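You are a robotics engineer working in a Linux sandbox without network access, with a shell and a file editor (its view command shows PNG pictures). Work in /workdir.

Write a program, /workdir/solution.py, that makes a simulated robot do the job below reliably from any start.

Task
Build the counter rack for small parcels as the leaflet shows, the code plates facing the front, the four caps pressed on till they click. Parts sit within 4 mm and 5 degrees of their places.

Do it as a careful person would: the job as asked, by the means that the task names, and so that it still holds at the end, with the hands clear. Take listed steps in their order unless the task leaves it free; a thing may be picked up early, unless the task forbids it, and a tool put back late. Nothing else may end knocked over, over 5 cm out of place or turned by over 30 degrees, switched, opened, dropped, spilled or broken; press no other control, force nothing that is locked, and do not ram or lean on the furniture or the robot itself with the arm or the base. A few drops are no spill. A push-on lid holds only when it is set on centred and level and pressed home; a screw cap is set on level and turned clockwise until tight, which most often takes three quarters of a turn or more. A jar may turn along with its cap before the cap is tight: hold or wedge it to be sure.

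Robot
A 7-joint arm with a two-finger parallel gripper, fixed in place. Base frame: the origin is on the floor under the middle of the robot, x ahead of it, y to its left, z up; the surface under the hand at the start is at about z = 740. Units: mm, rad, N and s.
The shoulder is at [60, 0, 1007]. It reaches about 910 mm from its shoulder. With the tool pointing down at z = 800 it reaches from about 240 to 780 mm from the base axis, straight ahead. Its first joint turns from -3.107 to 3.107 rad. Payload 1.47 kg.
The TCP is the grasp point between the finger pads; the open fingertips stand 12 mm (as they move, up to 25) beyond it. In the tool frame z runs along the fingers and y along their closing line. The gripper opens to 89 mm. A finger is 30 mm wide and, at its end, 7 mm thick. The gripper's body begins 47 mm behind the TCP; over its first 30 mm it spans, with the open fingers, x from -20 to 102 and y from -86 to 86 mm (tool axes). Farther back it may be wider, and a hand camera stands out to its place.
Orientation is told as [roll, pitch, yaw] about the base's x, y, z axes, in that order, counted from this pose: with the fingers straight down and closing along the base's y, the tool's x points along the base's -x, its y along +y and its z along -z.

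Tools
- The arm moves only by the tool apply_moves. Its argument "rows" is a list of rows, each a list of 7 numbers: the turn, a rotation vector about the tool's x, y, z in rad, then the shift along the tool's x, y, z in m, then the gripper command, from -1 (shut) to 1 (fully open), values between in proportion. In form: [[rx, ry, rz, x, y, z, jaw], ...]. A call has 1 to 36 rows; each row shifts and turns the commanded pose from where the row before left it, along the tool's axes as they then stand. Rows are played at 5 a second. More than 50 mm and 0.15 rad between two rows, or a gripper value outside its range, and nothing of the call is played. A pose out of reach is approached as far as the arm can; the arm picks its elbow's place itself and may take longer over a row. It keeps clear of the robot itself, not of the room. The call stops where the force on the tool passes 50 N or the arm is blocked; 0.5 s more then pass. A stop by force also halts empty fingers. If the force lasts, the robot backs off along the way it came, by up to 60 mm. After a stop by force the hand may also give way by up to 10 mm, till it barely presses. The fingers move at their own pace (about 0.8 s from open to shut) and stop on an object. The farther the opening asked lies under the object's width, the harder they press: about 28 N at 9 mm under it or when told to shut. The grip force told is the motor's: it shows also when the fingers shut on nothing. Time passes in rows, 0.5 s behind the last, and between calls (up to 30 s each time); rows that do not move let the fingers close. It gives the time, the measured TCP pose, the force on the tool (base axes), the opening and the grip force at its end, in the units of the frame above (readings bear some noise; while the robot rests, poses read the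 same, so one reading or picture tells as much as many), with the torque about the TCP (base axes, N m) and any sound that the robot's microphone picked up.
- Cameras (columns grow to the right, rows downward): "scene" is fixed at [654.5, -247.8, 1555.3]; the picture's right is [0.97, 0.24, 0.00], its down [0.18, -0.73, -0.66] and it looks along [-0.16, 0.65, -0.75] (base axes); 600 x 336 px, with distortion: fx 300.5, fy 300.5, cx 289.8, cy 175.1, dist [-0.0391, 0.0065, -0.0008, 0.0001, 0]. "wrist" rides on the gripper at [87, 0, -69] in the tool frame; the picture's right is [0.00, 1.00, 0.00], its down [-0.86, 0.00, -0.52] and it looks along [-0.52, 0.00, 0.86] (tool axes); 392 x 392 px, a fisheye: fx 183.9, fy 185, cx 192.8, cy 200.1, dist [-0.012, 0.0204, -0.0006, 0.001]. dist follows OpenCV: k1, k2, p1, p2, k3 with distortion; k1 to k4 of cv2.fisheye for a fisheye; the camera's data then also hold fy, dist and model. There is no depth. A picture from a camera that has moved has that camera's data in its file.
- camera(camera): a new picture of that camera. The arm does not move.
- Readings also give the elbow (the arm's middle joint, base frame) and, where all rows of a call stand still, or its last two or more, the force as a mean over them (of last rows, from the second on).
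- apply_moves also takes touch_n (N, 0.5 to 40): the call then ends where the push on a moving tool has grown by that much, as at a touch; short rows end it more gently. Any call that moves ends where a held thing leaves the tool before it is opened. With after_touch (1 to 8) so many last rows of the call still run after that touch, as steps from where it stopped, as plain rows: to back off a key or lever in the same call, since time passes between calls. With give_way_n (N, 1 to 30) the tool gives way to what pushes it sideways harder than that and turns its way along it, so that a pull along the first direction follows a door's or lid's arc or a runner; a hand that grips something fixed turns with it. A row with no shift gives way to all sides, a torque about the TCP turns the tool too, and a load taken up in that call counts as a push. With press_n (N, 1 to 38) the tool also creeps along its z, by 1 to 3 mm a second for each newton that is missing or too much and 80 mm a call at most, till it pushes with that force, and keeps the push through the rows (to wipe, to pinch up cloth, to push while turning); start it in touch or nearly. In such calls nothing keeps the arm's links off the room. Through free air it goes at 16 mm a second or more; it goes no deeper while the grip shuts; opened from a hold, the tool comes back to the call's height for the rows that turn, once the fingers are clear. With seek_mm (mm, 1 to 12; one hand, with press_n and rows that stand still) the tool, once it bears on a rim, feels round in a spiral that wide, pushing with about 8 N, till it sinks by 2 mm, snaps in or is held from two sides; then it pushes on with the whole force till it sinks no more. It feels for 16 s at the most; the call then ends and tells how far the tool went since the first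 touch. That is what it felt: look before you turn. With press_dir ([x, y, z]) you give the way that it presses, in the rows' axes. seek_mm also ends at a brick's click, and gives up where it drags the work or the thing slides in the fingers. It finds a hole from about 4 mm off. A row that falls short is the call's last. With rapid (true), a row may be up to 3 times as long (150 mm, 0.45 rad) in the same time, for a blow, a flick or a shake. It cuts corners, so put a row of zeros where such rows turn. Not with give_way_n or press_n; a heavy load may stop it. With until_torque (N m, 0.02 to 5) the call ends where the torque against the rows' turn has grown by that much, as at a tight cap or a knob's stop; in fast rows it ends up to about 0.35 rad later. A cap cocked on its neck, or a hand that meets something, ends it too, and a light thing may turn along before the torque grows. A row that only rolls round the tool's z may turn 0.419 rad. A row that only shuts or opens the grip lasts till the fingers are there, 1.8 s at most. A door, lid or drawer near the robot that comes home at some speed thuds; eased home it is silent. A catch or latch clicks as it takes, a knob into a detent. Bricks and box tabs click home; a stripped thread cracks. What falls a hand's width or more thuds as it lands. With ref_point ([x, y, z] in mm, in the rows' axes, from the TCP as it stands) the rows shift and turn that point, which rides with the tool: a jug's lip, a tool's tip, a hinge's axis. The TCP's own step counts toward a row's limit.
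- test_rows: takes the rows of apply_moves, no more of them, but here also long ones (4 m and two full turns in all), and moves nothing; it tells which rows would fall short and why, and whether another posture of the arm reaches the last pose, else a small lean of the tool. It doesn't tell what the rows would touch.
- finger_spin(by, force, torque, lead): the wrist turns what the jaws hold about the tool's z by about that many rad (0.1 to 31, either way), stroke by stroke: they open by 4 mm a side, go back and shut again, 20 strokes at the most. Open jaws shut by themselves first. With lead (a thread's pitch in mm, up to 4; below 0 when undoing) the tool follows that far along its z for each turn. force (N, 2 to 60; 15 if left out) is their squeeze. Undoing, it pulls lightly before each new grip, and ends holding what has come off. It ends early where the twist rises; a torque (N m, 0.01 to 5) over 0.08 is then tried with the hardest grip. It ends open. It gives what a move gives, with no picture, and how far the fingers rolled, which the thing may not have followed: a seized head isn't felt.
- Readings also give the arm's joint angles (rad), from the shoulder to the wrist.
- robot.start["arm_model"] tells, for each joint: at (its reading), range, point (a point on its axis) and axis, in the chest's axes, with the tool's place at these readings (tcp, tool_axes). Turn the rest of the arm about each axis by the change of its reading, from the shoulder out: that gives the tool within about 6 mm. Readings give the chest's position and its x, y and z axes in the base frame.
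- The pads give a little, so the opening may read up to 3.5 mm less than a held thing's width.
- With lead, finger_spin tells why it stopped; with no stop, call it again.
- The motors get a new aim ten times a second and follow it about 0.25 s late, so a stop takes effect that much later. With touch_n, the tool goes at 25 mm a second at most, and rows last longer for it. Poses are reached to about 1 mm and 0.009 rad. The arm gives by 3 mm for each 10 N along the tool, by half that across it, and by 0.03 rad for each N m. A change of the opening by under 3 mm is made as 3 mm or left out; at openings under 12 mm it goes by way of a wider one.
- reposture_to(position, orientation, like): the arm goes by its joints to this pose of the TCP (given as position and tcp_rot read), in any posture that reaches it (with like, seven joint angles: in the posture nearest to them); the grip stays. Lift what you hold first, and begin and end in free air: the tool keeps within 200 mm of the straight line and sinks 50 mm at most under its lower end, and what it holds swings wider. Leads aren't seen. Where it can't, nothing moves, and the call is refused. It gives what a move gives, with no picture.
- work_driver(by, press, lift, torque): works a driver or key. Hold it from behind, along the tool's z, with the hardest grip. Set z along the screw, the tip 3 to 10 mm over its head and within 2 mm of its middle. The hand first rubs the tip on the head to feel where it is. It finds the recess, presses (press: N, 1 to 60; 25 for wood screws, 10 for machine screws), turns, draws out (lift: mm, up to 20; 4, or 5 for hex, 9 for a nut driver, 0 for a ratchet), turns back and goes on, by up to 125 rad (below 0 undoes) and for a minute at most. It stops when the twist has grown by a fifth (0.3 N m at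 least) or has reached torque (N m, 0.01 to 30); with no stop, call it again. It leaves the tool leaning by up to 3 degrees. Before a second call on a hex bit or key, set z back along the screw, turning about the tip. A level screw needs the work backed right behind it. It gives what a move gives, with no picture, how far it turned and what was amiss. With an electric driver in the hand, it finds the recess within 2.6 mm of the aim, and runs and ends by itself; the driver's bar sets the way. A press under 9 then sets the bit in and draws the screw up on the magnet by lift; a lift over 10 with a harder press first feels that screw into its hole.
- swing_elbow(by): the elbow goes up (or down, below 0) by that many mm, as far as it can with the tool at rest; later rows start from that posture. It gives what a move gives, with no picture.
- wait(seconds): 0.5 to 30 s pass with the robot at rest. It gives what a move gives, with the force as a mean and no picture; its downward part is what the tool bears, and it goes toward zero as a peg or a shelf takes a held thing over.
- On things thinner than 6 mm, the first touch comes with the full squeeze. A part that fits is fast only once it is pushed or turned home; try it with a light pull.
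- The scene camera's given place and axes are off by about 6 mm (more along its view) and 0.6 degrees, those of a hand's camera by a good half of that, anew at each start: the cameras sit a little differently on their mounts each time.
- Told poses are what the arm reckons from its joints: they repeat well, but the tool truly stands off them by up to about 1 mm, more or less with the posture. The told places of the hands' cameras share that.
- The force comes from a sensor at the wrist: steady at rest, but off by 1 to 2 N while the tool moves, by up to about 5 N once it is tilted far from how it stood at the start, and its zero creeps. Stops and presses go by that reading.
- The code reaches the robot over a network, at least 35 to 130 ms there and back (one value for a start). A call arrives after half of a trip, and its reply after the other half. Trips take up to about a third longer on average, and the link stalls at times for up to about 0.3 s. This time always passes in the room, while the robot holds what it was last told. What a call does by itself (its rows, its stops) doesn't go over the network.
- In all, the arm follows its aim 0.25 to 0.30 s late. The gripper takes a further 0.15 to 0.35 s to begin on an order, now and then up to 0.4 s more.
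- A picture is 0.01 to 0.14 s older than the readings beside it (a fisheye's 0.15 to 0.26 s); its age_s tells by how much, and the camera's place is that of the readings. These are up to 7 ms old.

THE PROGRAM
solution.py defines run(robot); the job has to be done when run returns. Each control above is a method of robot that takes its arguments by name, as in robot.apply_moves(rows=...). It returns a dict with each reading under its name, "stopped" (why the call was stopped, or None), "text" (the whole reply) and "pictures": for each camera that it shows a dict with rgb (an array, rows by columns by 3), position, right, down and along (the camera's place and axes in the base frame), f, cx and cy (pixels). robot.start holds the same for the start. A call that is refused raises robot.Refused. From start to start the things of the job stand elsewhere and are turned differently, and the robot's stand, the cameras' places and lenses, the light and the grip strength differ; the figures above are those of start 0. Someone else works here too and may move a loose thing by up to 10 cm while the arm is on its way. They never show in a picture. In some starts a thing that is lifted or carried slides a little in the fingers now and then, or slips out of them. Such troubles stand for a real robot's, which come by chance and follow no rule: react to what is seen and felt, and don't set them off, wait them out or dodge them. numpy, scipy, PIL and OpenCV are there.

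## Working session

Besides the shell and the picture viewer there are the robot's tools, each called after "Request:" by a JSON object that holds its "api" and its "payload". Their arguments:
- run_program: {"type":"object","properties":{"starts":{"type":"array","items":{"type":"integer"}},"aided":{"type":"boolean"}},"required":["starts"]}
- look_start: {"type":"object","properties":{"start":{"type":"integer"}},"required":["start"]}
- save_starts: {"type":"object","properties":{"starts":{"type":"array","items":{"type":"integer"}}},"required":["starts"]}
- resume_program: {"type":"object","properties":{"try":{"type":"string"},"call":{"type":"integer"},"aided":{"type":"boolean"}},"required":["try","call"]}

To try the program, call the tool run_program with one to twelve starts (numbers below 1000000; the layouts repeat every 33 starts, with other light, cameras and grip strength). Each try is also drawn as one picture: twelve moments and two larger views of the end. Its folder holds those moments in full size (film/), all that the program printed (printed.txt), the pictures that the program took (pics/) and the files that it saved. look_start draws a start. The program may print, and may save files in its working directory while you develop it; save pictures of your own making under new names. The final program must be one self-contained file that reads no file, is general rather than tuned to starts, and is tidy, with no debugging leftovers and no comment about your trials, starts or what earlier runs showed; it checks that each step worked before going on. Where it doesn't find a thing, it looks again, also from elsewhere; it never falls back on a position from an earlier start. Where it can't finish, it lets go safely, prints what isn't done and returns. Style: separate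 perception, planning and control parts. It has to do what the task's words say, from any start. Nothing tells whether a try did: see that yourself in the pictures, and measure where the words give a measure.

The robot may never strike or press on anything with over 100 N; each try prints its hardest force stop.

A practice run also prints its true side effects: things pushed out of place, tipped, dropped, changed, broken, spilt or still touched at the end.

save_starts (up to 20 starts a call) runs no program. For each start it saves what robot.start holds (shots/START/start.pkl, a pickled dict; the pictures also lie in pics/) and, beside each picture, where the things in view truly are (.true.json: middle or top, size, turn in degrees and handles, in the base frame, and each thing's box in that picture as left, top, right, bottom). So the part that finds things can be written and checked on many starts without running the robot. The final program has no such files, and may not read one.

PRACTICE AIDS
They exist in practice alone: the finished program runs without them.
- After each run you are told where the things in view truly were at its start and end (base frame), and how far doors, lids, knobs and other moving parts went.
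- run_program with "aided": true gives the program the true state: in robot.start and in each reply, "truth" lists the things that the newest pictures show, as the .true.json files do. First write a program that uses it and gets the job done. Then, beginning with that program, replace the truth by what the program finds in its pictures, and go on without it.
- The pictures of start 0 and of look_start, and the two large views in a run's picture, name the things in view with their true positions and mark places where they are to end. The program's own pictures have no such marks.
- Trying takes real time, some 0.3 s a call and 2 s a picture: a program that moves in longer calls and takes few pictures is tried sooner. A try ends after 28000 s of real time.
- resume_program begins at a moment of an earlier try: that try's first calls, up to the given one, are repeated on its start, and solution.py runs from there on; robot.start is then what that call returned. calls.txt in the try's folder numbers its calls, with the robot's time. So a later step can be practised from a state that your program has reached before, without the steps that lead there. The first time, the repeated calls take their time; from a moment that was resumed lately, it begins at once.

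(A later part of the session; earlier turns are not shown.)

```bash
cd /workdir && cat src/30_camera* src/35_fit* src/40_search*
```

```text
# ======================================================================================
# Perception: cameras and the fit of shapes to the edges in their pictures
# ======================================================================================

CAMERA_MOUNT = pose((86.8, 0.0, -69.3), turn(np.array([-0.4262, -0.4262, 1.5290])))
SIDE_SHADE = 0.55
FISHEYE_RADIUS = 190.0
PIXEL_NOISE = 0.5
ARM_SLACK = np.repeat([0.35, 0.0005], 3)
MOUNT_SPREAD = np.repeat([3.5, 0.007], 3)


class View:
    """One picture, with the camera that took it and the hand as it then stood."""

    def __init__(self, picture, opening, mount):
        self.image = picture["rgb"].astype(np.float32)
        self.focus = np.array([picture["f"], picture["fy"]])
        self.centre = np.array([picture["cx"], picture["cy"]])
        self.distortion = np.array(picture["dist"], float)
        self.fisheye = picture["model"] == "fisheye"
        axes = np.array([picture["right"], picture["down"], picture["along"]]).T
        self.told = pose(picture["position"], Rotation.from_matrix(axes).as_matrix())
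        self.tool = self.told @ inverse(CAMERA_MOUNT)
        self.mount = mount
        self.slack = np.zeros(6)
        self.hand = Body(None, np.eye(4), True, hand_shape(round(opening)))

    @property
    def camera(self):
        return nudged(self.told, self.mount + self.slack)

    def place(self, body):
        """The body's pose as the camera has it; what is held shares the slack of the arm."""
        if not body.held:
            return body.pose
        return self.camera @ inverse(nudged(self.told, self.mount)) @ self.tool @ body.pose

    def pixels(self, local):
        """Pixels of points given in the camera's own frame."""
        x, y, z = np.moveaxis(local, -1, 0)
        k = self.distortion
        if self.fisheye:
            radius = np.hypot(x, y) + 1e-9
            angle = np.arctan2(radius, z)
            square = np.minimum(angle, 1.3) ** 2
            scale = angle * (1 + square * (k[0] + square * (k[1] + square * (k[2] + square * k[3]))))
            u, v = x * scale / radius, y * scale / radius
        else:
            a, b = x / np.maximum(z, 1e-3), y / np.maximum(z, 1e-3)
            square = np.minimum(a * a + b * b, 3.0)
            scale = 1 + square * (k[0] + square * (k[1] + square * k[4]))
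            u = a * scale + 2 * k[2] * a * b + k[3] * (square + 2 * a * a)
            v = b * scale + 2 * k[3] * a * b + k[2] * (square + 2 * b * b)
        return np.stack([u, v], -1) * self.focus + self.centre

    def project(self, points):
        return self.pixels(apply(inverse(self.camera), points))

    def shows(self, pixels, margin=3.0):
        size = np.array(self.image.shape[1::-1])
        inside = ((pixels > margin) & (pixels < size - 1 - margin)).all(-1)
        if self.fisheye:
            inside &= np.linalg.norm(pixels - self.centre, axis=-1) < FISHEYE_RADIUS - margin
        return inside

    def sample(self, pixels, image=None):
        """The picture's values at any array of pixels."""
        image = self.image if image is None else image
        flat = pixels.reshape(-1, 2).astype(np.float32)
        count = len(flat)
        grid = np.resize(flat, (count // 1024 + 1, 1024, 2))
        values = cv2.remap(image, grid, None, cv2.INTER_LINEAR, borderMode=cv2.BORDER_REPLICATE)
        return values.reshape(-1, *image.shape[2:])[:count].reshape(*pixels.shape[:-1], *image.shape[2:])

    def render(self, bodies, points):
        """Depth, expected colour and owner (-1: table) along the lines of sight to the points."""
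        eye = self.camera[:3, 3]
        directions = unit(points - eye)
        depth = (TABLE_Z - eye[2]) / np.minimum(directions[:, 2], -1e-3)
        colour, owner = np.tile(np.array(TABLE, float), (len(points), 1)), np.full(len(points), -1)
        for index, body in enumerate(bodies):
            at = self.place(body)
            reach, blocks, faces = body.shape.cast(apply(inverse(at), eye), directions @ at[:3, :3])
            hit = reach < depth
            upward = (body.shape.normals[blocks[hit], faces[hit]] @ at[2, :3]).clip(-0.3, 1)
            shade = SIDE_SHADE + (1 - SIDE_SHADE) * upward
            colour[hit] = body.shape.colours[blocks[hit]] * shade[:, None]
            depth[hit], owner[hit] = reach[hit], index
        return depth, colour, owner


class Outline:
    """The pieces of a body's edges that a view should show, with the change of colour over each."""

    def __init__(self, view, body, scene):
        self.view, self.body = view, body
        at, eye = view.place(body), view.camera[:3, 3]
        points, spans = body.shape.edge_points, body.shape.edge_spans
        world, along = apply(at, points), spans @ at[:3, :3].T
        length = np.linalg.norm(view.project(world + along / 2) - view.project(world - along / 2), axis=1)
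        keep = view.shows(view.project(world)) & (length > 0.8)
        points, spans, world, along, length = (a[keep] for a in (points, spans, world, along, length))
        across = unit(np.cross(along, world - eye))
        distance = np.linalg.norm(world - eye, axis=1)
        bodies = [body] + [b for b in scene if b is not body] + [view.hand]
        sides = [world + across * (distance * angle)[:, None] for angle in (-3e-4, 3e-4, -5e-3, 5e-3)]
        depth, colour, owner = (a.reshape(4, len(points), *a.shape[1:])
                                for a in view.render(bodies, np.concatenate(sides)))
        keep = ((owner[:2] == 0) & (np.abs(depth[:2] - distance) < 1.0)).any(0)
        keep &= (owner != len(bodies) - 1).all(0)
        shadow = np.where(depth[:2] > distance + 3, 0.8, 1.0)[..., None]
        near, far = colour[:2] * shadow, colour[2:] * shadow
        change = (near[1] - near[0] + far[1] - far[0]) / (near.sum(0) + far.sum(0) + 40) * 2
        contrast = np.linalg.norm(change, axis=1)
        keep &= contrast > 0.2
        self.points, self.spans = points[keep], spans[keep]
        self.across = across[keep] @ at[:3, :3]
        self.change = change[keep]
        self.weight = np.minimum(contrast[keep], 0.7) / 0.7 * np.minimum(length[keep], 6) / 6

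    def __len__(self):
        return len(self.points)

    def locate(self):
        """Pixels of the pieces, with their spans and normals in the picture."""
        to_camera = inverse(self.view.camera) @ self.view.place(self.body)
        middle, ahead, aside = (self.view.pixels(apply(to_camera, self.points + step))
                                for step in (0, self.spans * 0.01, self.across * 0.1))
        span = (ahead - middle) * 100
        normal = unit(span[:, ::-1] * [1, -1])
        return middle, span, normal * np.sign(((aside - middle) * normal).sum(1))[:, None]

    def responses(self, window):
        """How well the picture matches each piece at offsets across it (in half pixels)."""
        middle, span, normal = self.locate()
        steps = np.arange(-int(2 * window) - 4, int(2 * window) + 5) / 2
        pixels = (middle[:, None, None] + normal[:, None, None] * steps[:, None, None]
                  + span[:, None, None] * np.array([-0.3, -0.1, 0.1, 0.3])[:, None])
        profile = self.view.sample(pixels).mean(2)
        slope = (profile[:, 4:-2] - profile[:, 2:-4]) / (profile.mean(1, keepdims=True) + 12)
        response = (slope * unit(self.change)[:, None]).sum(-1)
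        response *= np.abs(response) / (np.linalg.norm(slope, axis=-1) + 1e-6)
        hue = self.change - self.change.mean(1, keepdims=True)
        vivid = np.linalg.norm(hue, axis=1, keepdims=True) + 1e-6
        jump = 2 * (profile[:, 6:] - profile[:, :-6]) / (profile[:, 6:] + profile[:, :-6] + 20)
        wrong_hue = 1 - ((jump * hue[:, None]).sum(-1) / (0.4 * vivid ** 2)).clip(0, 1)
        response *= 1 - wrong_hue * ((vivid - 0.25) / 0.15).clip(0, 1)
        return steps[3:-3], response * self.view.shows(pixels[:, 3:-3, 0], 0), middle, normal

    def match(self, window):
        """Finds the picture's edge next to each piece."""
        steps, response, middle, self.normal = self.responses(window)
        before, here, after = response[:, :-2], response[:, 1:-1], response[:, 2:]
        peaks = np.where((here >= before) & (here > after), here.clip(0, None), 0)
        best = (np.sqrt(peaks) * np.exp(-0.7 * (steps[1:-1] / window) ** 2)).argmax(1)
        rows = np.arange(len(self))
        a, b, c = before[rows, best], here[rows, best], after[rows, best]
        self.offset = steps[1:-1][best] + (0.25 * (c - a) / np.maximum(2 * b - a - c, 1e-6)).clip(-0.3, 0.3)
        self.strength = ((peaks[rows, best] - 0.03) / 0.1).clip(0, 1)
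        self.found = middle + self.normal * self.offset[:, None]

    def linearise(self):
        """Misses in pixels, and their slopes for a twist of the body and of the camera."""
        to_camera = inverse(self.view.camera) @ self.view.place(self.body)
        local = apply(to_camera, self.points)
        here = self.view.pixels(local)
        slope = np.stack([((self.view.pixels(local + axis * 0.01) - here) * self.normal).sum(1)
                          for axis in np.eye(3)], 1) * 100
        own = slope @ to_camera[:3, :3]
        return (((here - self.found) * self.normal).sum(1), np.c_[own, np.cross(self.points, own)],
                -np.c_[slope, np.cross(local, slope)])

    def agreement(self):
        """Weight of the pieces that lie on an edge of the picture, and of all pieces."""
        self.match(1.5)
        return (self.weight * self.strength * np.exp(-(self.offset / 0.9) ** 4)).sum(), self.weight.sum()

class Freedom:
    """How far a body may be from where it is thought to be: six spreads about a pivot in it."""

    def __init__(self, body, spread, pivot=np.eye(4)):
        self.body, self.spread, self.pivot = body, np.array(spread, float), pivot
        self.origin, self.twist = body.pose, np.zeros(6)
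        rotation = pivot[:3, :3]
        self.chain = np.block([[rotation, np.cross(pivot[:3, 3], rotation.T).T], [0 * rotation, rotation]])

    def move(self, step):
        self.twist = self.twist + step
        self.body.pose = nudged(self.origin @ self.pivot, self.twist) @ inverse(self.pivot)


def sweep(views, scene, freedom):
    """Tries a grid of poses over the body's freest axes and keeps the one that meets most edges."""
    window, tables, slopes, weights = 16, [], [], []
    for outline in (Outline(view, freedom.body, scene) for view in views):
        if len(outline):
            outline.match(1.5)
            slopes.append(outline.linearise()[1] @ freedom.chain)
            tables.append((outline.responses(window)[1] / 0.12).clip(0, 1))
            weights.append(outline.weight)
    if not tables:
        return
    table, slope, weight = (np.concatenate(a).astype(np.float32) for a in (tables, slopes, weights))
    motion = np.sqrt(weight @ slope ** 2 / weight.sum()) * 2.5 * freedom.spread
    counts = np.where(motion >= np.sort(motion)[-3], np.minimum(np.floor(motion / 0.6), 9), 0).astype(int)
    shares = np.array(list(itertools.product(*(np.arange(-n, n + 1) / max(n, 1) for n in counts))))
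    twists = (shares * 2.5 * freedom.spread).astype(np.float32)
    blur = max(0.8, 0.9 * (motion / np.maximum(counts, 1))[counts > 0].max(initial=0))
    table = cv2.GaussianBlur(table * weight[:, None], (0, 0), blur, sigmaY=0.01)
    table[:, [0, -1]] = 0
    columns = np.rint(2 * twists @ slope.T + table.shape[1] // 2).astype(np.int32).clip(0, table.shape[1] - 1)
    scores = table[np.arange(len(table)), columns].sum(1)
    freedom.move(twists[(scores - 0.2 * (shares ** 2).sum(1)).argmax()])


def fit(views, scene, freedoms, mount_spread=1e-6, windows=(3.0, 2.0, 1.5)):
    """Moves the bodies, and the camera within its slack, until their edges lie on the pictures' edges.

    Returns, for each body, the share of its edges that the pictures confirm.
    """
    first_view = 6 * len(freedoms)
    spread = np.concatenate([f.spread for f in freedoms] + [ARM_SLACK] * len(views) + [np.zeros(6) + mount_spread])
    mount, start = views[0].mount, views[0].mount.copy()
    for window in windows:
        outlines = [(i, k, Outline(view, freedom.body, scene))
                    for i, freedom in enumerate(freedoms) for k, view in enumerate(views)]
        outlines = [entry for entry in outlines if len(entry[2])]
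        for _ in range(3):
            state = np.concatenate([f.twist for f in freedoms] + [v.slack for v in views] + [mount - start])
            normal, pull = np.eye(len(spread)), -state / spread
            for i, k, outline in outlines:
                outline.match(window)
                miss, by_body, by_camera = outline.linearise()
                slope = np.c_[by_body @ freedoms[i].chain, by_camera * (not outline.body.held), by_camera]
                index = np.r_[6 * i:6 * i + 6, first_view + 6 * k:first_view + 6 * k + 6, -6:0]
                slope *= spread[index]
                weight = outline.weight * outline.strength / (1 + (miss / (0.35 * window)) ** 2) ** 2 / PIXEL_NOISE ** 2
                normal[np.ix_(index, index)] += slope.T @ (slope * weight[:, None])
                pull[index] -= slope.T @ (miss * weight)
            steps = (np.linalg.solve(normal, pull) * spread).reshape(-1, 6)
            for freedom, step in zip(freedoms, steps):
                freedom.move(step)
            for view, step in zip(views, steps[len(freedoms):]):
                view.slack += step
            mount += steps[-1]
    evidence = np.zeros((len(freedoms), 2))
    for i, _, outline in outlines:
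        evidence[i] += outline.agreement()
    for view in views:
        view.slack = np.zeros(6)
    return evidence[:, 0] / (evidence[:, 1] + 2)


def refine(views, scene, body, spread, pivot=np.eye(4)):
    """Fits one body from some way off; returns the share of its edges that the pictures confirm."""
    freedom = Freedom(body, spread, pivot)
    sweep(views, scene, freedom)
    return fit(views, scene, [freedom])[0]


def calibrate(views, scene, body):
    """Finds how the camera sits on its mount from views of one body on the table."""
    others = [other for other in scene if other is not body]
    for view in views:
        seen = Body(body.kind, body.pose)
        if refine([view], others, seen, (6, 6, 4, 0.007, 0.007, 0.015)) > 0.4:
            view.slack = twist_between(view.told, body.pose @ inverse(seen.pose) @ view.camera) - view.mount
    return fit(views, scene, [Freedom(body, (10, 10, 0.1, 1e-4, 1e-4, 0.03))], MOUNT_SPREAD, (3.0, 2.0, 1.5, 1.5))[0]


# ======================================================================================
# Perception: the search for things on the table by their colour and outline
# ======================================================================================

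PALETTE = (TABLE, LILAC, WHITE, RED, BLUE, YELLOW, GREEN, PURPLE, BROWN, CREAM, DARK)
MAP_CORNER, MAP_SIZE = np.array([-150.0, -750.0]), np.array([1200.0, 1800.0])


def colour_shares(image):
    """How much each pixel looks like each colour of the palette, with the table as the grey card."""
    green = (image[..., 1] > 1.1 * image[..., ::2].max(-1)) & (image[..., 1] > 45)
    if green.sum() > 2000:
        image = image * np.array(TABLE, np.float32) / np.median(image[green], axis=0)
    palette = np.array(PALETTE, np.float32)
    square, along = (image ** 2).sum(-1, keepdims=True), image @ palette.T
    darkest = np.where([colour in (RED, BLUE, YELLOW, BROWN, DARK) for colour in PALETTE], 0.45, 0.7)
    scale = np.clip(along / (palette ** 2).sum(1), darkest.astype(np.float32), 1.25)
    miss = (square - 2 * scale * along + scale ** 2 * (palette ** 2).sum(1)) / (square + 900)
    likeness = (1 + miss / 0.05 ** 2) ** -3
    return likeness / (likeness.sum(-1, keepdims=True) + 1e-3)


class TopMap:
    """Several views laid out as the table seen from above."""

    CELL = 4.0

    def __init__(self, views, table=None):
        self.views = views
        columns, rows = (np.arange(0, size, self.CELL) for size in MAP_SIZE)
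        self.grid = np.stack(np.meshgrid(columns, rows, [0.0]), -1)[:, :, 0] + np.r_[MAP_CORNER, 0]
        self.shares = [colour_shares(view.image) for view in views]
        self.weights = [self.weight_of(view) for view in views]
        self.table = self.find_table() if table is None else table

    def weight_of(self, view):
        points = self.grid[::3, ::3] + Z * (TABLE_Z + 15)
        hidden = view.render([view.hand], points.reshape(-1, 3))[2].reshape(points.shape[:2]) >= 0
        clear = cv2.erode((view.shows(view.project(points)) & ~hidden).astype(np.float32), np.ones((3, 3)))
        weight = clear * (400 / np.linalg.norm(points - view.camera[:3, 3], axis=-1)) ** 4
        return cv2.resize(weight.astype(np.float32), self.grid.shape[1::-1])

    def layer(self, colour, heights):
        """The share of a colour over each cell, as a mean over the heights and the views."""
        total = np.zeros(self.grid.shape[:2], np.float32)
        for view, shares, weight in zip(self.views, self.shares, self.weights):
            image, seen = shares[..., PALETTE.index(WHITE if colour == STEEL else colour)].copy(), weight > 0
            for height in heights:
                total[seen] += weight[seen] * view.sample(view.project(self.grid[seen] + Z * height), image)
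        return total / (len(heights) * (sum(self.weights) + 0.01))

    def find_table(self):
        green = cv2.morphologyEx((self.layer(TABLE, [TABLE_Z]) > 0.5).astype(np.uint8), cv2.MORPH_OPEN, np.ones((3, 3)))
        _, labels, stats, _ = cv2.connectedComponentsWithStats(cv2.dilate(green, np.ones((9, 9))))
        table = np.zeros_like(green)
        if len(stats) > 1:
            cells = cv2.findNonZero(green * (labels == 1 + stats[1:, cv2.CC_STAT_AREA].argmax()))
            cv2.fillConvexPoly(table, cv2.boxPoints(cv2.minAreaRect(cells)).astype(np.int32), 1)
        return table

    def footprint(self, corners, origin, size):
        """The share of each cell that lies under the blocks, in a grid of that origin and size."""
        fine = np.zeros(4 * np.array(size), np.uint8)
        for points in corners:
            pixels = np.rint((points[:, :2] - origin) * 4 / self.CELL + 1.5).astype(np.int32)
            cv2.fillConvexPoly(fine, cv2.convexHull(pixels), 1)
        return cv2.resize(fine.astype(np.float32), size[::-1], interpolation=cv2.INTER_AREA)

    def kernel(self, corners, rim):
        """Positive on the blocks' footprint and negative on a rim round it."""
        half = int(np.linalg.norm(corners[..., :2], axis=-1).max() / self.CELL) + 5
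        inside = self.footprint(corners, -half * self.CELL, (2 * half + 1,) * 2)
        ring = cv2.dilate(inside, np.ones((9, 9))) - cv2.dilate(inside, np.ones((3, 3)))
        return inside / inside.sum() - rim * ring / ring.sum()

    def candidates(self, kind, rest, count, taken):
        """The likeliest (score, pose) of a thing that lies as in `rest`, away from the bodies in `taken`."""
        free = self.table.astype(np.float32)
        for body in taken:
            free *= 1 - self.footprint(apply(body.pose, body.shape.corners), MAP_CORNER, free.shape)
        colours = sorted({colour for _, colour in kind.stencil})
        groups = [apply(rest, [corners for corners, own in kind.stencil if own == colour]) for colour in colours]
        radius = max(np.linalg.norm(corners[..., :2], axis=-1).max() for corners in groups)
        yaws = np.arange(0, 2 * np.pi if len(colours) > 1 else np.pi, min(0.26, 8 / radius))
        scores = np.zeros((len(yaws), *free.shape), np.float32)
        for colour, corners in zip(colours, groups):
            low, high = corners[..., 2].min(), corners[..., 2].max()
            layer = self.layer(colour, low + (high - low) * np.array([0.15, 0.5, 0.85])) * free / len(colours)
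            for score, yaw in zip(scores, yaws):
                kernel = self.kernel(corners @ turn(Z * yaw).T, rim=len(colours) == 1)
                score += cv2.filter2D(layer, -1, kernel, borderType=cv2.BORDER_CONSTANT)
        best, found = scores.max(0), []
        while len(found) < count and best.max() > 0.1:
            row, column = np.unravel_index(best.argmax(), best.shape)
            x, y, _ = self.grid[row, column]
            found.append((best[row, column], flat_pose(x, y, 0, yaws[scores[:, row, column].argmax()]) @ rest))
            cv2.circle(best, (int(column), int(row)), int(np.clip(0.3 * radius, 20, 40) / self.CELL), 0, -1)
        return found
```

```bash
cd /workdir && cat src/45_scene* src/50_kin* src/55_steps* src/60_planner*
```

```text
# ======================================================================================
# Perception: where everything is
# ======================================================================================

ON_TABLE = flat_pose(0, 0, TABLE_Z)
HALF_TURN = flat_pose(0, 0, 0, np.pi)
ASKEW = (4.0, 4.0, 5.0, 0.06, 0.06, 0.025)
STANDING = (1.5, 1.5, 0.5, 0.001, 0.001, 0.008)
SETTLED = (0.3, 0.3, 0.3, 0.001, 0.001, 0.002)
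SEATED = (1.0, 1.0, 0.7, 0.008, 0.008, 0.008)
IN_SLOT = (1.5, 1.5, 0.4, 0.015, 0.015, 0.015)
IN_HAND = (2.0, 0.3, 2.0, 0.003, 0.03, 0.003)
GOOD_SHARE = 0.45


def rough(kind):
    """The spread of a thing on the table that is known only from afar."""
    return 4.0, 4.0, 0.2, 0.001, 0.001, np.clip(5 / np.linalg.norm(kind.shape.high[:2]), 0.025, 0.3)


def nearest_views(views, body, count=2):
    """The views that show the body largest."""
    def size(view):
        points = apply(body.pose, body.shape.edge_points[::5])
        seen = view.shows(view.project(points)) & (view.render([view.hand], points)[2] < 0)
        return seen.mean() / np.linalg.norm(body.middle - view.camera[:3, 3])
    return sorted(views, key=size, reverse=True)[:count]


class Scene:
    """The bodies on the table, as far as the pictures have shown them."""

    def __init__(self):
        self.bodies, self.table = [], None

    def of(self, kind):
        return [body for body in self.bodies if body.kind is kind]

    def without(self, *bodies):
        return [body for body in self.bodies if body not in bodies]

    def judge(self, views, kind, at):
        """The bodies of a thing fitted near that pose (a holder comes with its parts), and their share."""
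        contents = CONTENTS.get(kind, [])
        blocks = kind.shape.blocks + [b for part, place in contents for b in placed_blocks(part.shape.blocks, [place])]
        whole = Body(kind, at, shape=Shape(blocks) if contents else None)
        views = nearest_views(views, whole)
        share = refine(views, self.bodies, whole, ASKEW if kind is PANEL else rough(kind))
        if kind is PANEL:
            share = refine(views, self.bodies, whole, ASKEW)
        return share, [Body(kind, whole.pose)] + [Body(part, whole.pose @ place) for part, place in contents]

    def find(self, top, kind, wanted=1):
        """Adds up to so many things of a kind from the map; returns how many it found."""
        rest = shifted(ON_TABLE, Z * 10) if kind is PANEL else ON_TABLE
        turns = {BASE: (0, np.pi), FRONT_BEAM: (0, np.pi), REAR_BEAM: (0, np.pi), STAND: (0, np.pi / 2)}.get(kind, (0,))
        judged = []
        for score, at in top.candidates(kind, rest, 2 * wanted + 1, self.bodies):
            for angle in turns:
                share, bodies = self.judge(top.views, kind, at @ flat_pose(0, 0, 0, angle))
                judged.append((share + score, share, bodies))
            if wanted == 1 and max(entry[1] for entry in judged) > 0.6:
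                break
        found = []
        for _, share, bodies in sorted(judged, key=lambda entry: -entry[0]):
            if share > 0.35 and len(found) < wanted and all(gap(bodies[0].pose, at)[0] > 20 for at in found):
                found.append(bodies[0].pose)
                self.bodies += bodies
        return len(found)



# ======================================================================================
# Planning: the arm's reach
# ======================================================================================


class Kinematics:
    """The arm's joints for tool poses, with the elbow up and in the arm's upright plane."""

    FREE = [0, 1, 3, 4, 5, 6]

    def __init__(self, start):
        model = start["arm_model"]
        chest = pose(start["chest position"], np.array(start["chest axes"]).T)
        self.rest, self.limits = np.array(model["at"]), np.array(model["range"])
        self.points = apply(chest, model["point"])
        self.axes = unit(np.array(model["axis"]) @ chest[:3, :3].T)
        self.tool = chest @ pose(model["tcp"], Rotation.from_matrix(np.array(model["tool_axes"]).T).as_matrix())
        self.shoulder = self.points[1]
        self.span = np.linalg.norm(self.points[[3, 4]] - self.points[[1, 3]], axis=1).sum()

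    def forward(self, joints):
        """Tool poses, joint points and joint axes for rows of joint angles."""
        count = len(joints)
        frame = np.tile(np.eye(4), (count, 1, 1))
        points, axes = np.zeros((2, count, 7, 3))
        for i, (point, axis) in enumerate(zip(self.points, self.axes)):
            points[:, i], axes[:, i] = frame[:, :3] @ np.r_[point, 1], frame[:, :3, :3] @ axis
            step = np.tile(np.eye(4), (count, 1, 1))
            step[:, :3, :3] = turn(np.outer(joints[:, i] - self.rest[i], axis))
            step[:, :3, 3] = point - step[:, :3, :3] @ point
            frame = frame @ step
        return frame @ self.tool, points, axes

    def bearing(self, tool):
        return np.arctan2(tool[..., 1, 3] - self.shoulder[1], tool[..., 0, 3] - self.shoulder[0])

    def solve(self, tools):
        """Joint angles, joint points and the reach to spare (below 0: out of reach) for each pose."""
        tools = np.asarray(tools)
        joints = np.tile([0, 0.3, 0, 1.6, 0, 1.2, 0], (len(tools), 1))
        joints[:, 0] = self.bearing(tools)
        joints[:, 6] = joints[:, 0] - np.arctan2(-tools[:, 0, 1], tools[:, 1, 1]) - np.pi
        for _ in range(30):
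            reached, points, axes = self.forward(joints)
            miss = np.c_[(tools - reached)[:, :3, 3] / 300,
                         turn_vector(tools[:, :3, :3] @ reached[:, :3, :3].transpose(0, 2, 1))]
            if np.abs(miss).max() < 1e-4:
                break
            slopes = np.concatenate([np.cross(axes, reached[:, None, :3, 3] - points) / 300, axes], 2)[:, self.FREE]
            normal = slopes @ slopes.transpose(0, 2, 1) + 1e-3 * np.eye(6)
            step = np.linalg.solve(normal, slopes @ miss[..., None])[..., 0]
            joints[:, self.FREE] += step * np.minimum(1, 0.4 / (np.abs(step).max(1, keepdims=True) + 1e-9))
            joints[:, 3] = joints[:, 3].clip(0.45)
        joints[:, 6] = (joints[:, 6] + np.pi) % (2 * np.pi) - np.pi
        spare = self.span - np.linalg.norm(points[:, 4] - self.shoulder, axis=1)
        allowed = ((joints > self.limits[:, 0] + 0.04) & (joints < self.limits[:, 1] - 0.04)).all(1)
        return joints, points, np.where(allowed & (np.abs(miss).max(1) < 2e-3), spare, -1.0)

# ======================================================================================
# Planning: the leaflet's steps
# ======================================================================================


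class Step:
    """One part of the rack: its seat in the base's frame, and the steps whose parts carry it.

    `entry` is how far above its seat the part first meets what guides it.
    """

    def __init__(self, kind, seat, entry, supports=()):
        self.kind, self.seat, self.entry, self.supports = kind, pose(seat), entry, supports
        self.part, self.symmetry = None, np.eye(4)

    def target(self, base):
        """The seat in the base frame, carried along with its supports as they truly stand."""
        seat = base.pose @ self.seat
        if not self.supports:
            return seat
        ought, stand = [], []
        for step in self.supports:
            low, high = step.kind.shape.low, step.kind.shape.high
            anchors = [(x, y, high[2]) for x in (low[0], high[0]) for y in (low[1], high[1])]
            ought += list(apply(base.pose @ step.seat, anchors))
            stand += list(apply(step.part.pose @ inverse(step.symmetry), anchors))
        ought, stand = np.array(ought), np.array(stand)
        a, b = ((points - points.mean(0)) @ [1, 1j, 0] for points in (ought, stand))
        return flat_pose(*stand.mean(0), np.angle(np.vdot(a, b))) @ shifted(seat, -ought.mean(0))


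def leaflet_steps():
    beam_z = DECK + COLLAR_TOP
    shelf_z, top_z = beam_z + LEDGE_TOP, DECK + POST_LENGTH
    lower = [Step(GREEN_PLATE, (0, BASE_POCKET_Y, DECK), 10)]
    lower += [Step(DIVIDER, (x, 0, DECK), SLOT_TOP - DECK) for x in LOWER_SLOTS]
    posts = {(i, j): Step(POST, (i * POST_X, j * POST_Y, DECK), SOCKET_TOP - DECK) for i, j in CORNERS}
    front_posts, rear_posts = ([posts[i, j] for i in (-1, 1)] for j in (-1, 1))
    front = Step(FRONT_BEAM, (0, -POST_Y, beam_z), top_z - beam_z, front_posts)
    rear = Step(REAR_BEAM, (0, POST_Y, beam_z), top_z - beam_z, rear_posts)
    rear.seat = rear.seat @ HALF_TURN
    panel = Step(PANEL, (0, 0, shelf_z), BEAM_HEIGHT - LEDGE_TOP, [front, rear])
    upper = [Step(PURPLE_PLATE, (0, BEAM_POCKET_Y - POST_Y, beam_z + POCKET_FLOOR), POCKET_TOP - POCKET_FLOOR, [front])]
    upper += [Step(DIVIDER, (x, 0, shelf_z + PANEL_DECK), PANEL_HEIGHT - PANEL_DECK, [panel]) for x in UPPER_SLOTS]
    back = Step(WIRE_BACK, (0, POST_Y, beam_z + BEAM_HEIGHT), top_z - beam_z - BEAM_HEIGHT, rear_posts)
    caps = [Step(CAP, (i * POST_X, j * POST_Y, top_z - CAP_DEPTH), CAP_DEPTH, [posts[i, j]]) for i, j in CORNERS]
    return [*lower, *posts.values(), rear, front, panel, *upper, back, *caps]


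# ======================================================================================
# Planning: grasps and routes
# ======================================================================================


class Relief:
    """The height of the highest thing over each spot, with everything widened by a margin."""

    CELL = 2.0

    def __init__(self, bodies, margin, floor=TABLE_Z):
        self.top = np.full((MAP_SIZE[::-1] / self.CELL).astype(int), floor, np.float32)
        blocks = [corners for body in bodies if not body.held for corners in apply(body.pose, body.shape.corners)]
        for corners in sorted(blocks, key=lambda corners: corners[:, 2].max()):
            cells = np.rint((corners[:, :2] - MAP_CORNER) / self.CELL).astype(np.int32)
            cv2.fillConvexPoly(self.top, cv2.convexHull(cells), max(floor, corners[:, 2].max()))
        size = 2 * int(margin / self.CELL) + 1
        self.top = cv2.dilate(self.top, cv2.getStructuringElement(cv2.MORPH_ELLIPSE, (size, size)))

    def clearance(self, tools, points=np.zeros((1, 3))):
        """The least height over the relief of points that ride on each of the tool poses."""
        tools = np.reshape(tools, (-1, 4, 4)).astype(np.float32)
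        x, y, z = (tools[:, :3, :3] @ points.T.astype(np.float32) + tools[:, :3, 3:]).transpose(1, 0, 2)
        columns = np.rint((x - MAP_CORNER[0]) / self.CELL).astype(int).clip(0, self.top.shape[1] - 1)
        rows = np.rint((y - MAP_CORNER[1]) / self.CELL).astype(int).clip(0, self.top.shape[0] - 1)
        return float((z - self.top[rows, columns]).min())

    def lifted(self, tool, points, room):
        """The tool pose raised, if need be, until the points have that much room under them."""
        return shifted(tool, Z * max(0.0, room - self.clearance(tool, points)))


class Grasp:
    """One way to hold a part: a grip, taken so deep, from one side, with the hand tilted along the pads."""

    def __init__(self, grip, depth, flip, tilt):
        self.grip, self.depth, self.tilt = grip, depth, tilt
        self.pads = grip.at @ flat_pose(0, 0, -depth / 2, flip) @ pose(rotation=turn(Y * tilt) @ FINGERS_DOWN)
        beyond = (depth / 2 - 15 * abs(np.sin(tilt))) / np.cos(tilt)
        self.tool = self.pads @ pose(Z * (beyond - fingertip_reach(0)))
        self.opening = self.release = self.symmetry = None

    def between_pads(self, held):
        """A part's pose in the tool frame, centred and squared up as the flat pads leave it."""
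        meant = inverse(self.tool) @ self.pads
        return nudged(meant, twist_between(meant, held @ self.pads) * [1, 0, 1, 0, 1, 0]) @ inverse(self.pads)

    def fouls(self, shape):
        """Whether the hand, behind its fingers, would meet the part."""
        skin = hand_shape(30).skin
        points = apply(self.tool, skin[skin[:, 2] < -35])
        return ((points > shape.low - 6) & (points < shape.high + 6)).all(1).any()

    def withdrawn(self, at, room):
        """The tool drawn back along its fingers from a part at that pose, till they are clear of its top."""
        return at @ self.tool @ pose(-Z * (self.depth + room) / np.cos(self.tilt))


class Planner:
    """Chooses grasps and routes that are within reach and keep clear of the scene."""

    TILTS = np.radians([0, 10, -10, 20, -20, 30, -30, 40, -40, 50, -50])
    HOVER = 45.0

    def __init__(self, kinematics):
        self.kinematics = kinematics

    def strain(self, tools):
        """A cost for each pose that grows towards the arm's limits, and is infinite beyond them."""
        tools = np.asarray(tools)
        joints, _, spare = self.kinematics.solve(tools.reshape(-1, 4, 4))
        roll = np.abs(joints[:, 6])
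        cost = (30 - spare).clip(0) / 20 + 3 * (roll - 2.2).clip(0)
        return np.where((spare > 4) & (roll < 2.75), cost, np.inf).reshape(tools.shape[:-2])

    @staticmethod
    def widest_opening(grasp, at, relief):
        """How far the fingers can open round a part at that pose and still come and go; None: not at all."""
        way = [between(at @ grasp.tool, grasp.withdrawn(at, 25), share) for share in (0, 0.25, 0.5, 1)]
        for room in (22, 15, 9):
            opening = round(grasp.grip.width + room)
            if relief.clearance(way, hand_shape(opening).skin) > 1:
                return opening
        return None

    def grasp(self, part, grips, goals, rise, bodies):
        """The cost and the best grasp to take the part to one of the goals, which it enters from `rise` above."""
        others = [body for body in bodies if body is not part]
        tight = Relief(others, 2)
        lift = Relief(others, 8).lifted(part.pose, part.shape.skin, 10)
        grasps = [Grasp(grip, depth, flip, tilt) for grip in grips for depth in grip.depths
                  for flip in (0, np.pi) for tilt in self.TILTS]
        grasps = [grasp for grasp in grasps if not grasp.fouls(part.shape)]
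        taking = self.strain([[part.pose @ g.tool, lift @ g.tool, g.withdrawn(part.pose, self.HOVER)] for g in grasps])
        setting = self.strain([[[goal @ g.tool, shifted(goal, Z * rise) @ g.tool] for goal in goals] for g in grasps])
        own = np.array([3 * abs(g.tilt) + (g.grip.depths[0] - g.depth) / 10
                        + np.linalg.norm(g.grip.at[:2, 3]) / 30 for g in grasps])
        swing = np.array([[abs(self.state(goal @ g.tool)[3] - self.state(part.pose @ g.tool)[3]) for goal in goals]
                          for g in grasps])
        costs = (own + taking.max(1))[:, None] + setting.max(2) + 0.15 * swing
        best = np.inf, None
        for i, j in zip(*np.unravel_index(costs.argsort(None), costs.shape)):
            if costs[i, j] >= best[0]:
                break
            grasp = copy.copy(grasps[i])
            grasp.opening = self.widest_opening(grasp, part.pose, tight)
            grasp.release = grasp.opening and self.widest_opening(grasp, goals[j], tight)
            if grasp.release:
                grasp.symmetry = inverse(goals[0]) @ goals[j]
                cost = costs[i, j] + (22 + grasp.grip.width - grasp.opening) / 12
                best = min(best, (cost, grasp), key=lambda entry: entry[0])
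        return best

    def state(self, tool):
        """Bearing, radius and height about the shoulder; the hand's yaw from that bearing, its pitch and roll."""
        bearing = self.kinematics.bearing(tool)
        yaw, pitch, roll = Rotation.from_matrix(tool[:3, :3] @ FINGERS_DOWN).as_euler("ZYX")
        radius = np.linalg.norm((tool[:3, 3] - self.kinematics.shoulder)[:2])
        return np.array([bearing, radius, tool[2, 3], (yaw - bearing) % (2 * np.pi), pitch, roll])

    def tools(self, states):
        bearing, radius, height, yaw, pitch, roll = np.atleast_2d(states).T
        tools = np.tile(np.eye(4), (len(bearing), 1, 1))
        tools[:, :3, :3] = Rotation.from_euler("ZYX", np.c_[yaw + bearing, pitch, roll]).as_matrix() @ FINGERS_DOWN
        tools[:, :3, 3] = np.c_[radius * np.cos(bearing), radius * np.sin(bearing), height]
        tools[:, :2, 3] += self.kinematics.shoulder[:2]
        return tools

    @staticmethod
    def length(a, b):
        """The way between two states in mm, a turn counting as the way made in the same time."""
        step = b - a
        shift = np.linalg.norm([step[0] * max(a[1], b[1]), step[1], step[2]])
        return max(shift, 300 * np.linalg.norm([step[0] + step[3], step[4], step[5]]))

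    def leg(self, a, b, step):
        return self.tools(np.linspace(a, b, int(self.length(a, b) / step) + 2))

    def passable(self, a, b, relief, points, room):
        """Whether a leg is in reach and clear; a plumb leg is as clear as its lower end."""
        plumb = np.allclose(np.delete(a, 2), np.delete(b, 2))
        if not plumb and relief.clearance(self.leg(a, b, 16), points) < room:
            return False
        joints, links, spare = self.kinematics.solve(self.leg(a, b, 60))
        forearm = np.linspace(links[:, 3], links[:, 4], 6).reshape(-1, 3)
        return spare.min() > 2 and np.abs(joints[:, 6]).max() < 2.95 and relief.clearance(np.eye(4), forearm) > 60

    def route(self, start, goal, bodies, points):
        """Legs of tool poses from start to goal for a hand made of these points, or None."""
        ends = self.state(start), self.state(goal)
        vias = [[np.r_[end[0], end[1] - inward, height, end[3:]] for inward in (0, 50, 110, 180, 260)
                 for height in [end[2], end[2] + 15] + [h for h in range(860, 1160, 35) if h > end[2] + 20]
                 if inward == 0 or end[1] - inward > 300] for end in ends]
        pairs = sorted(itertools.product(*(range(len(v)) for v in vias)), key=lambda pair: sum(
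            self.length(a, b) for a, b in itertools.pairwise([ends[0], vias[0][pair[0]], vias[1][pair[1]], ends[1]])))
        for margin in (24, 12, 4):
            relief = Relief(bodies, margin, TABLE_Z + 2.2 * margin)
            room = 0.6 * margin

            @functools.cache
            def usable(side, index):
                via = vias[side][index]
                return (relief.clearance(self.tools(via), points) >= room
                        and self.passable(ends[side], via, relief, points, room))

            for i, j in pairs:
                if usable(0, i) and usable(1, j) and self.passable(vias[0][i], vias[1][j], relief, points, room):
                    corners = [ends[0], vias[0][i], vias[1][j], ends[1]]
                    return [list(self.leg(a, b, 16 + margin)[1:]) for a, b in itertools.pairwise(corners)
                            if self.length(a, b) > 0.1]
        return None
```

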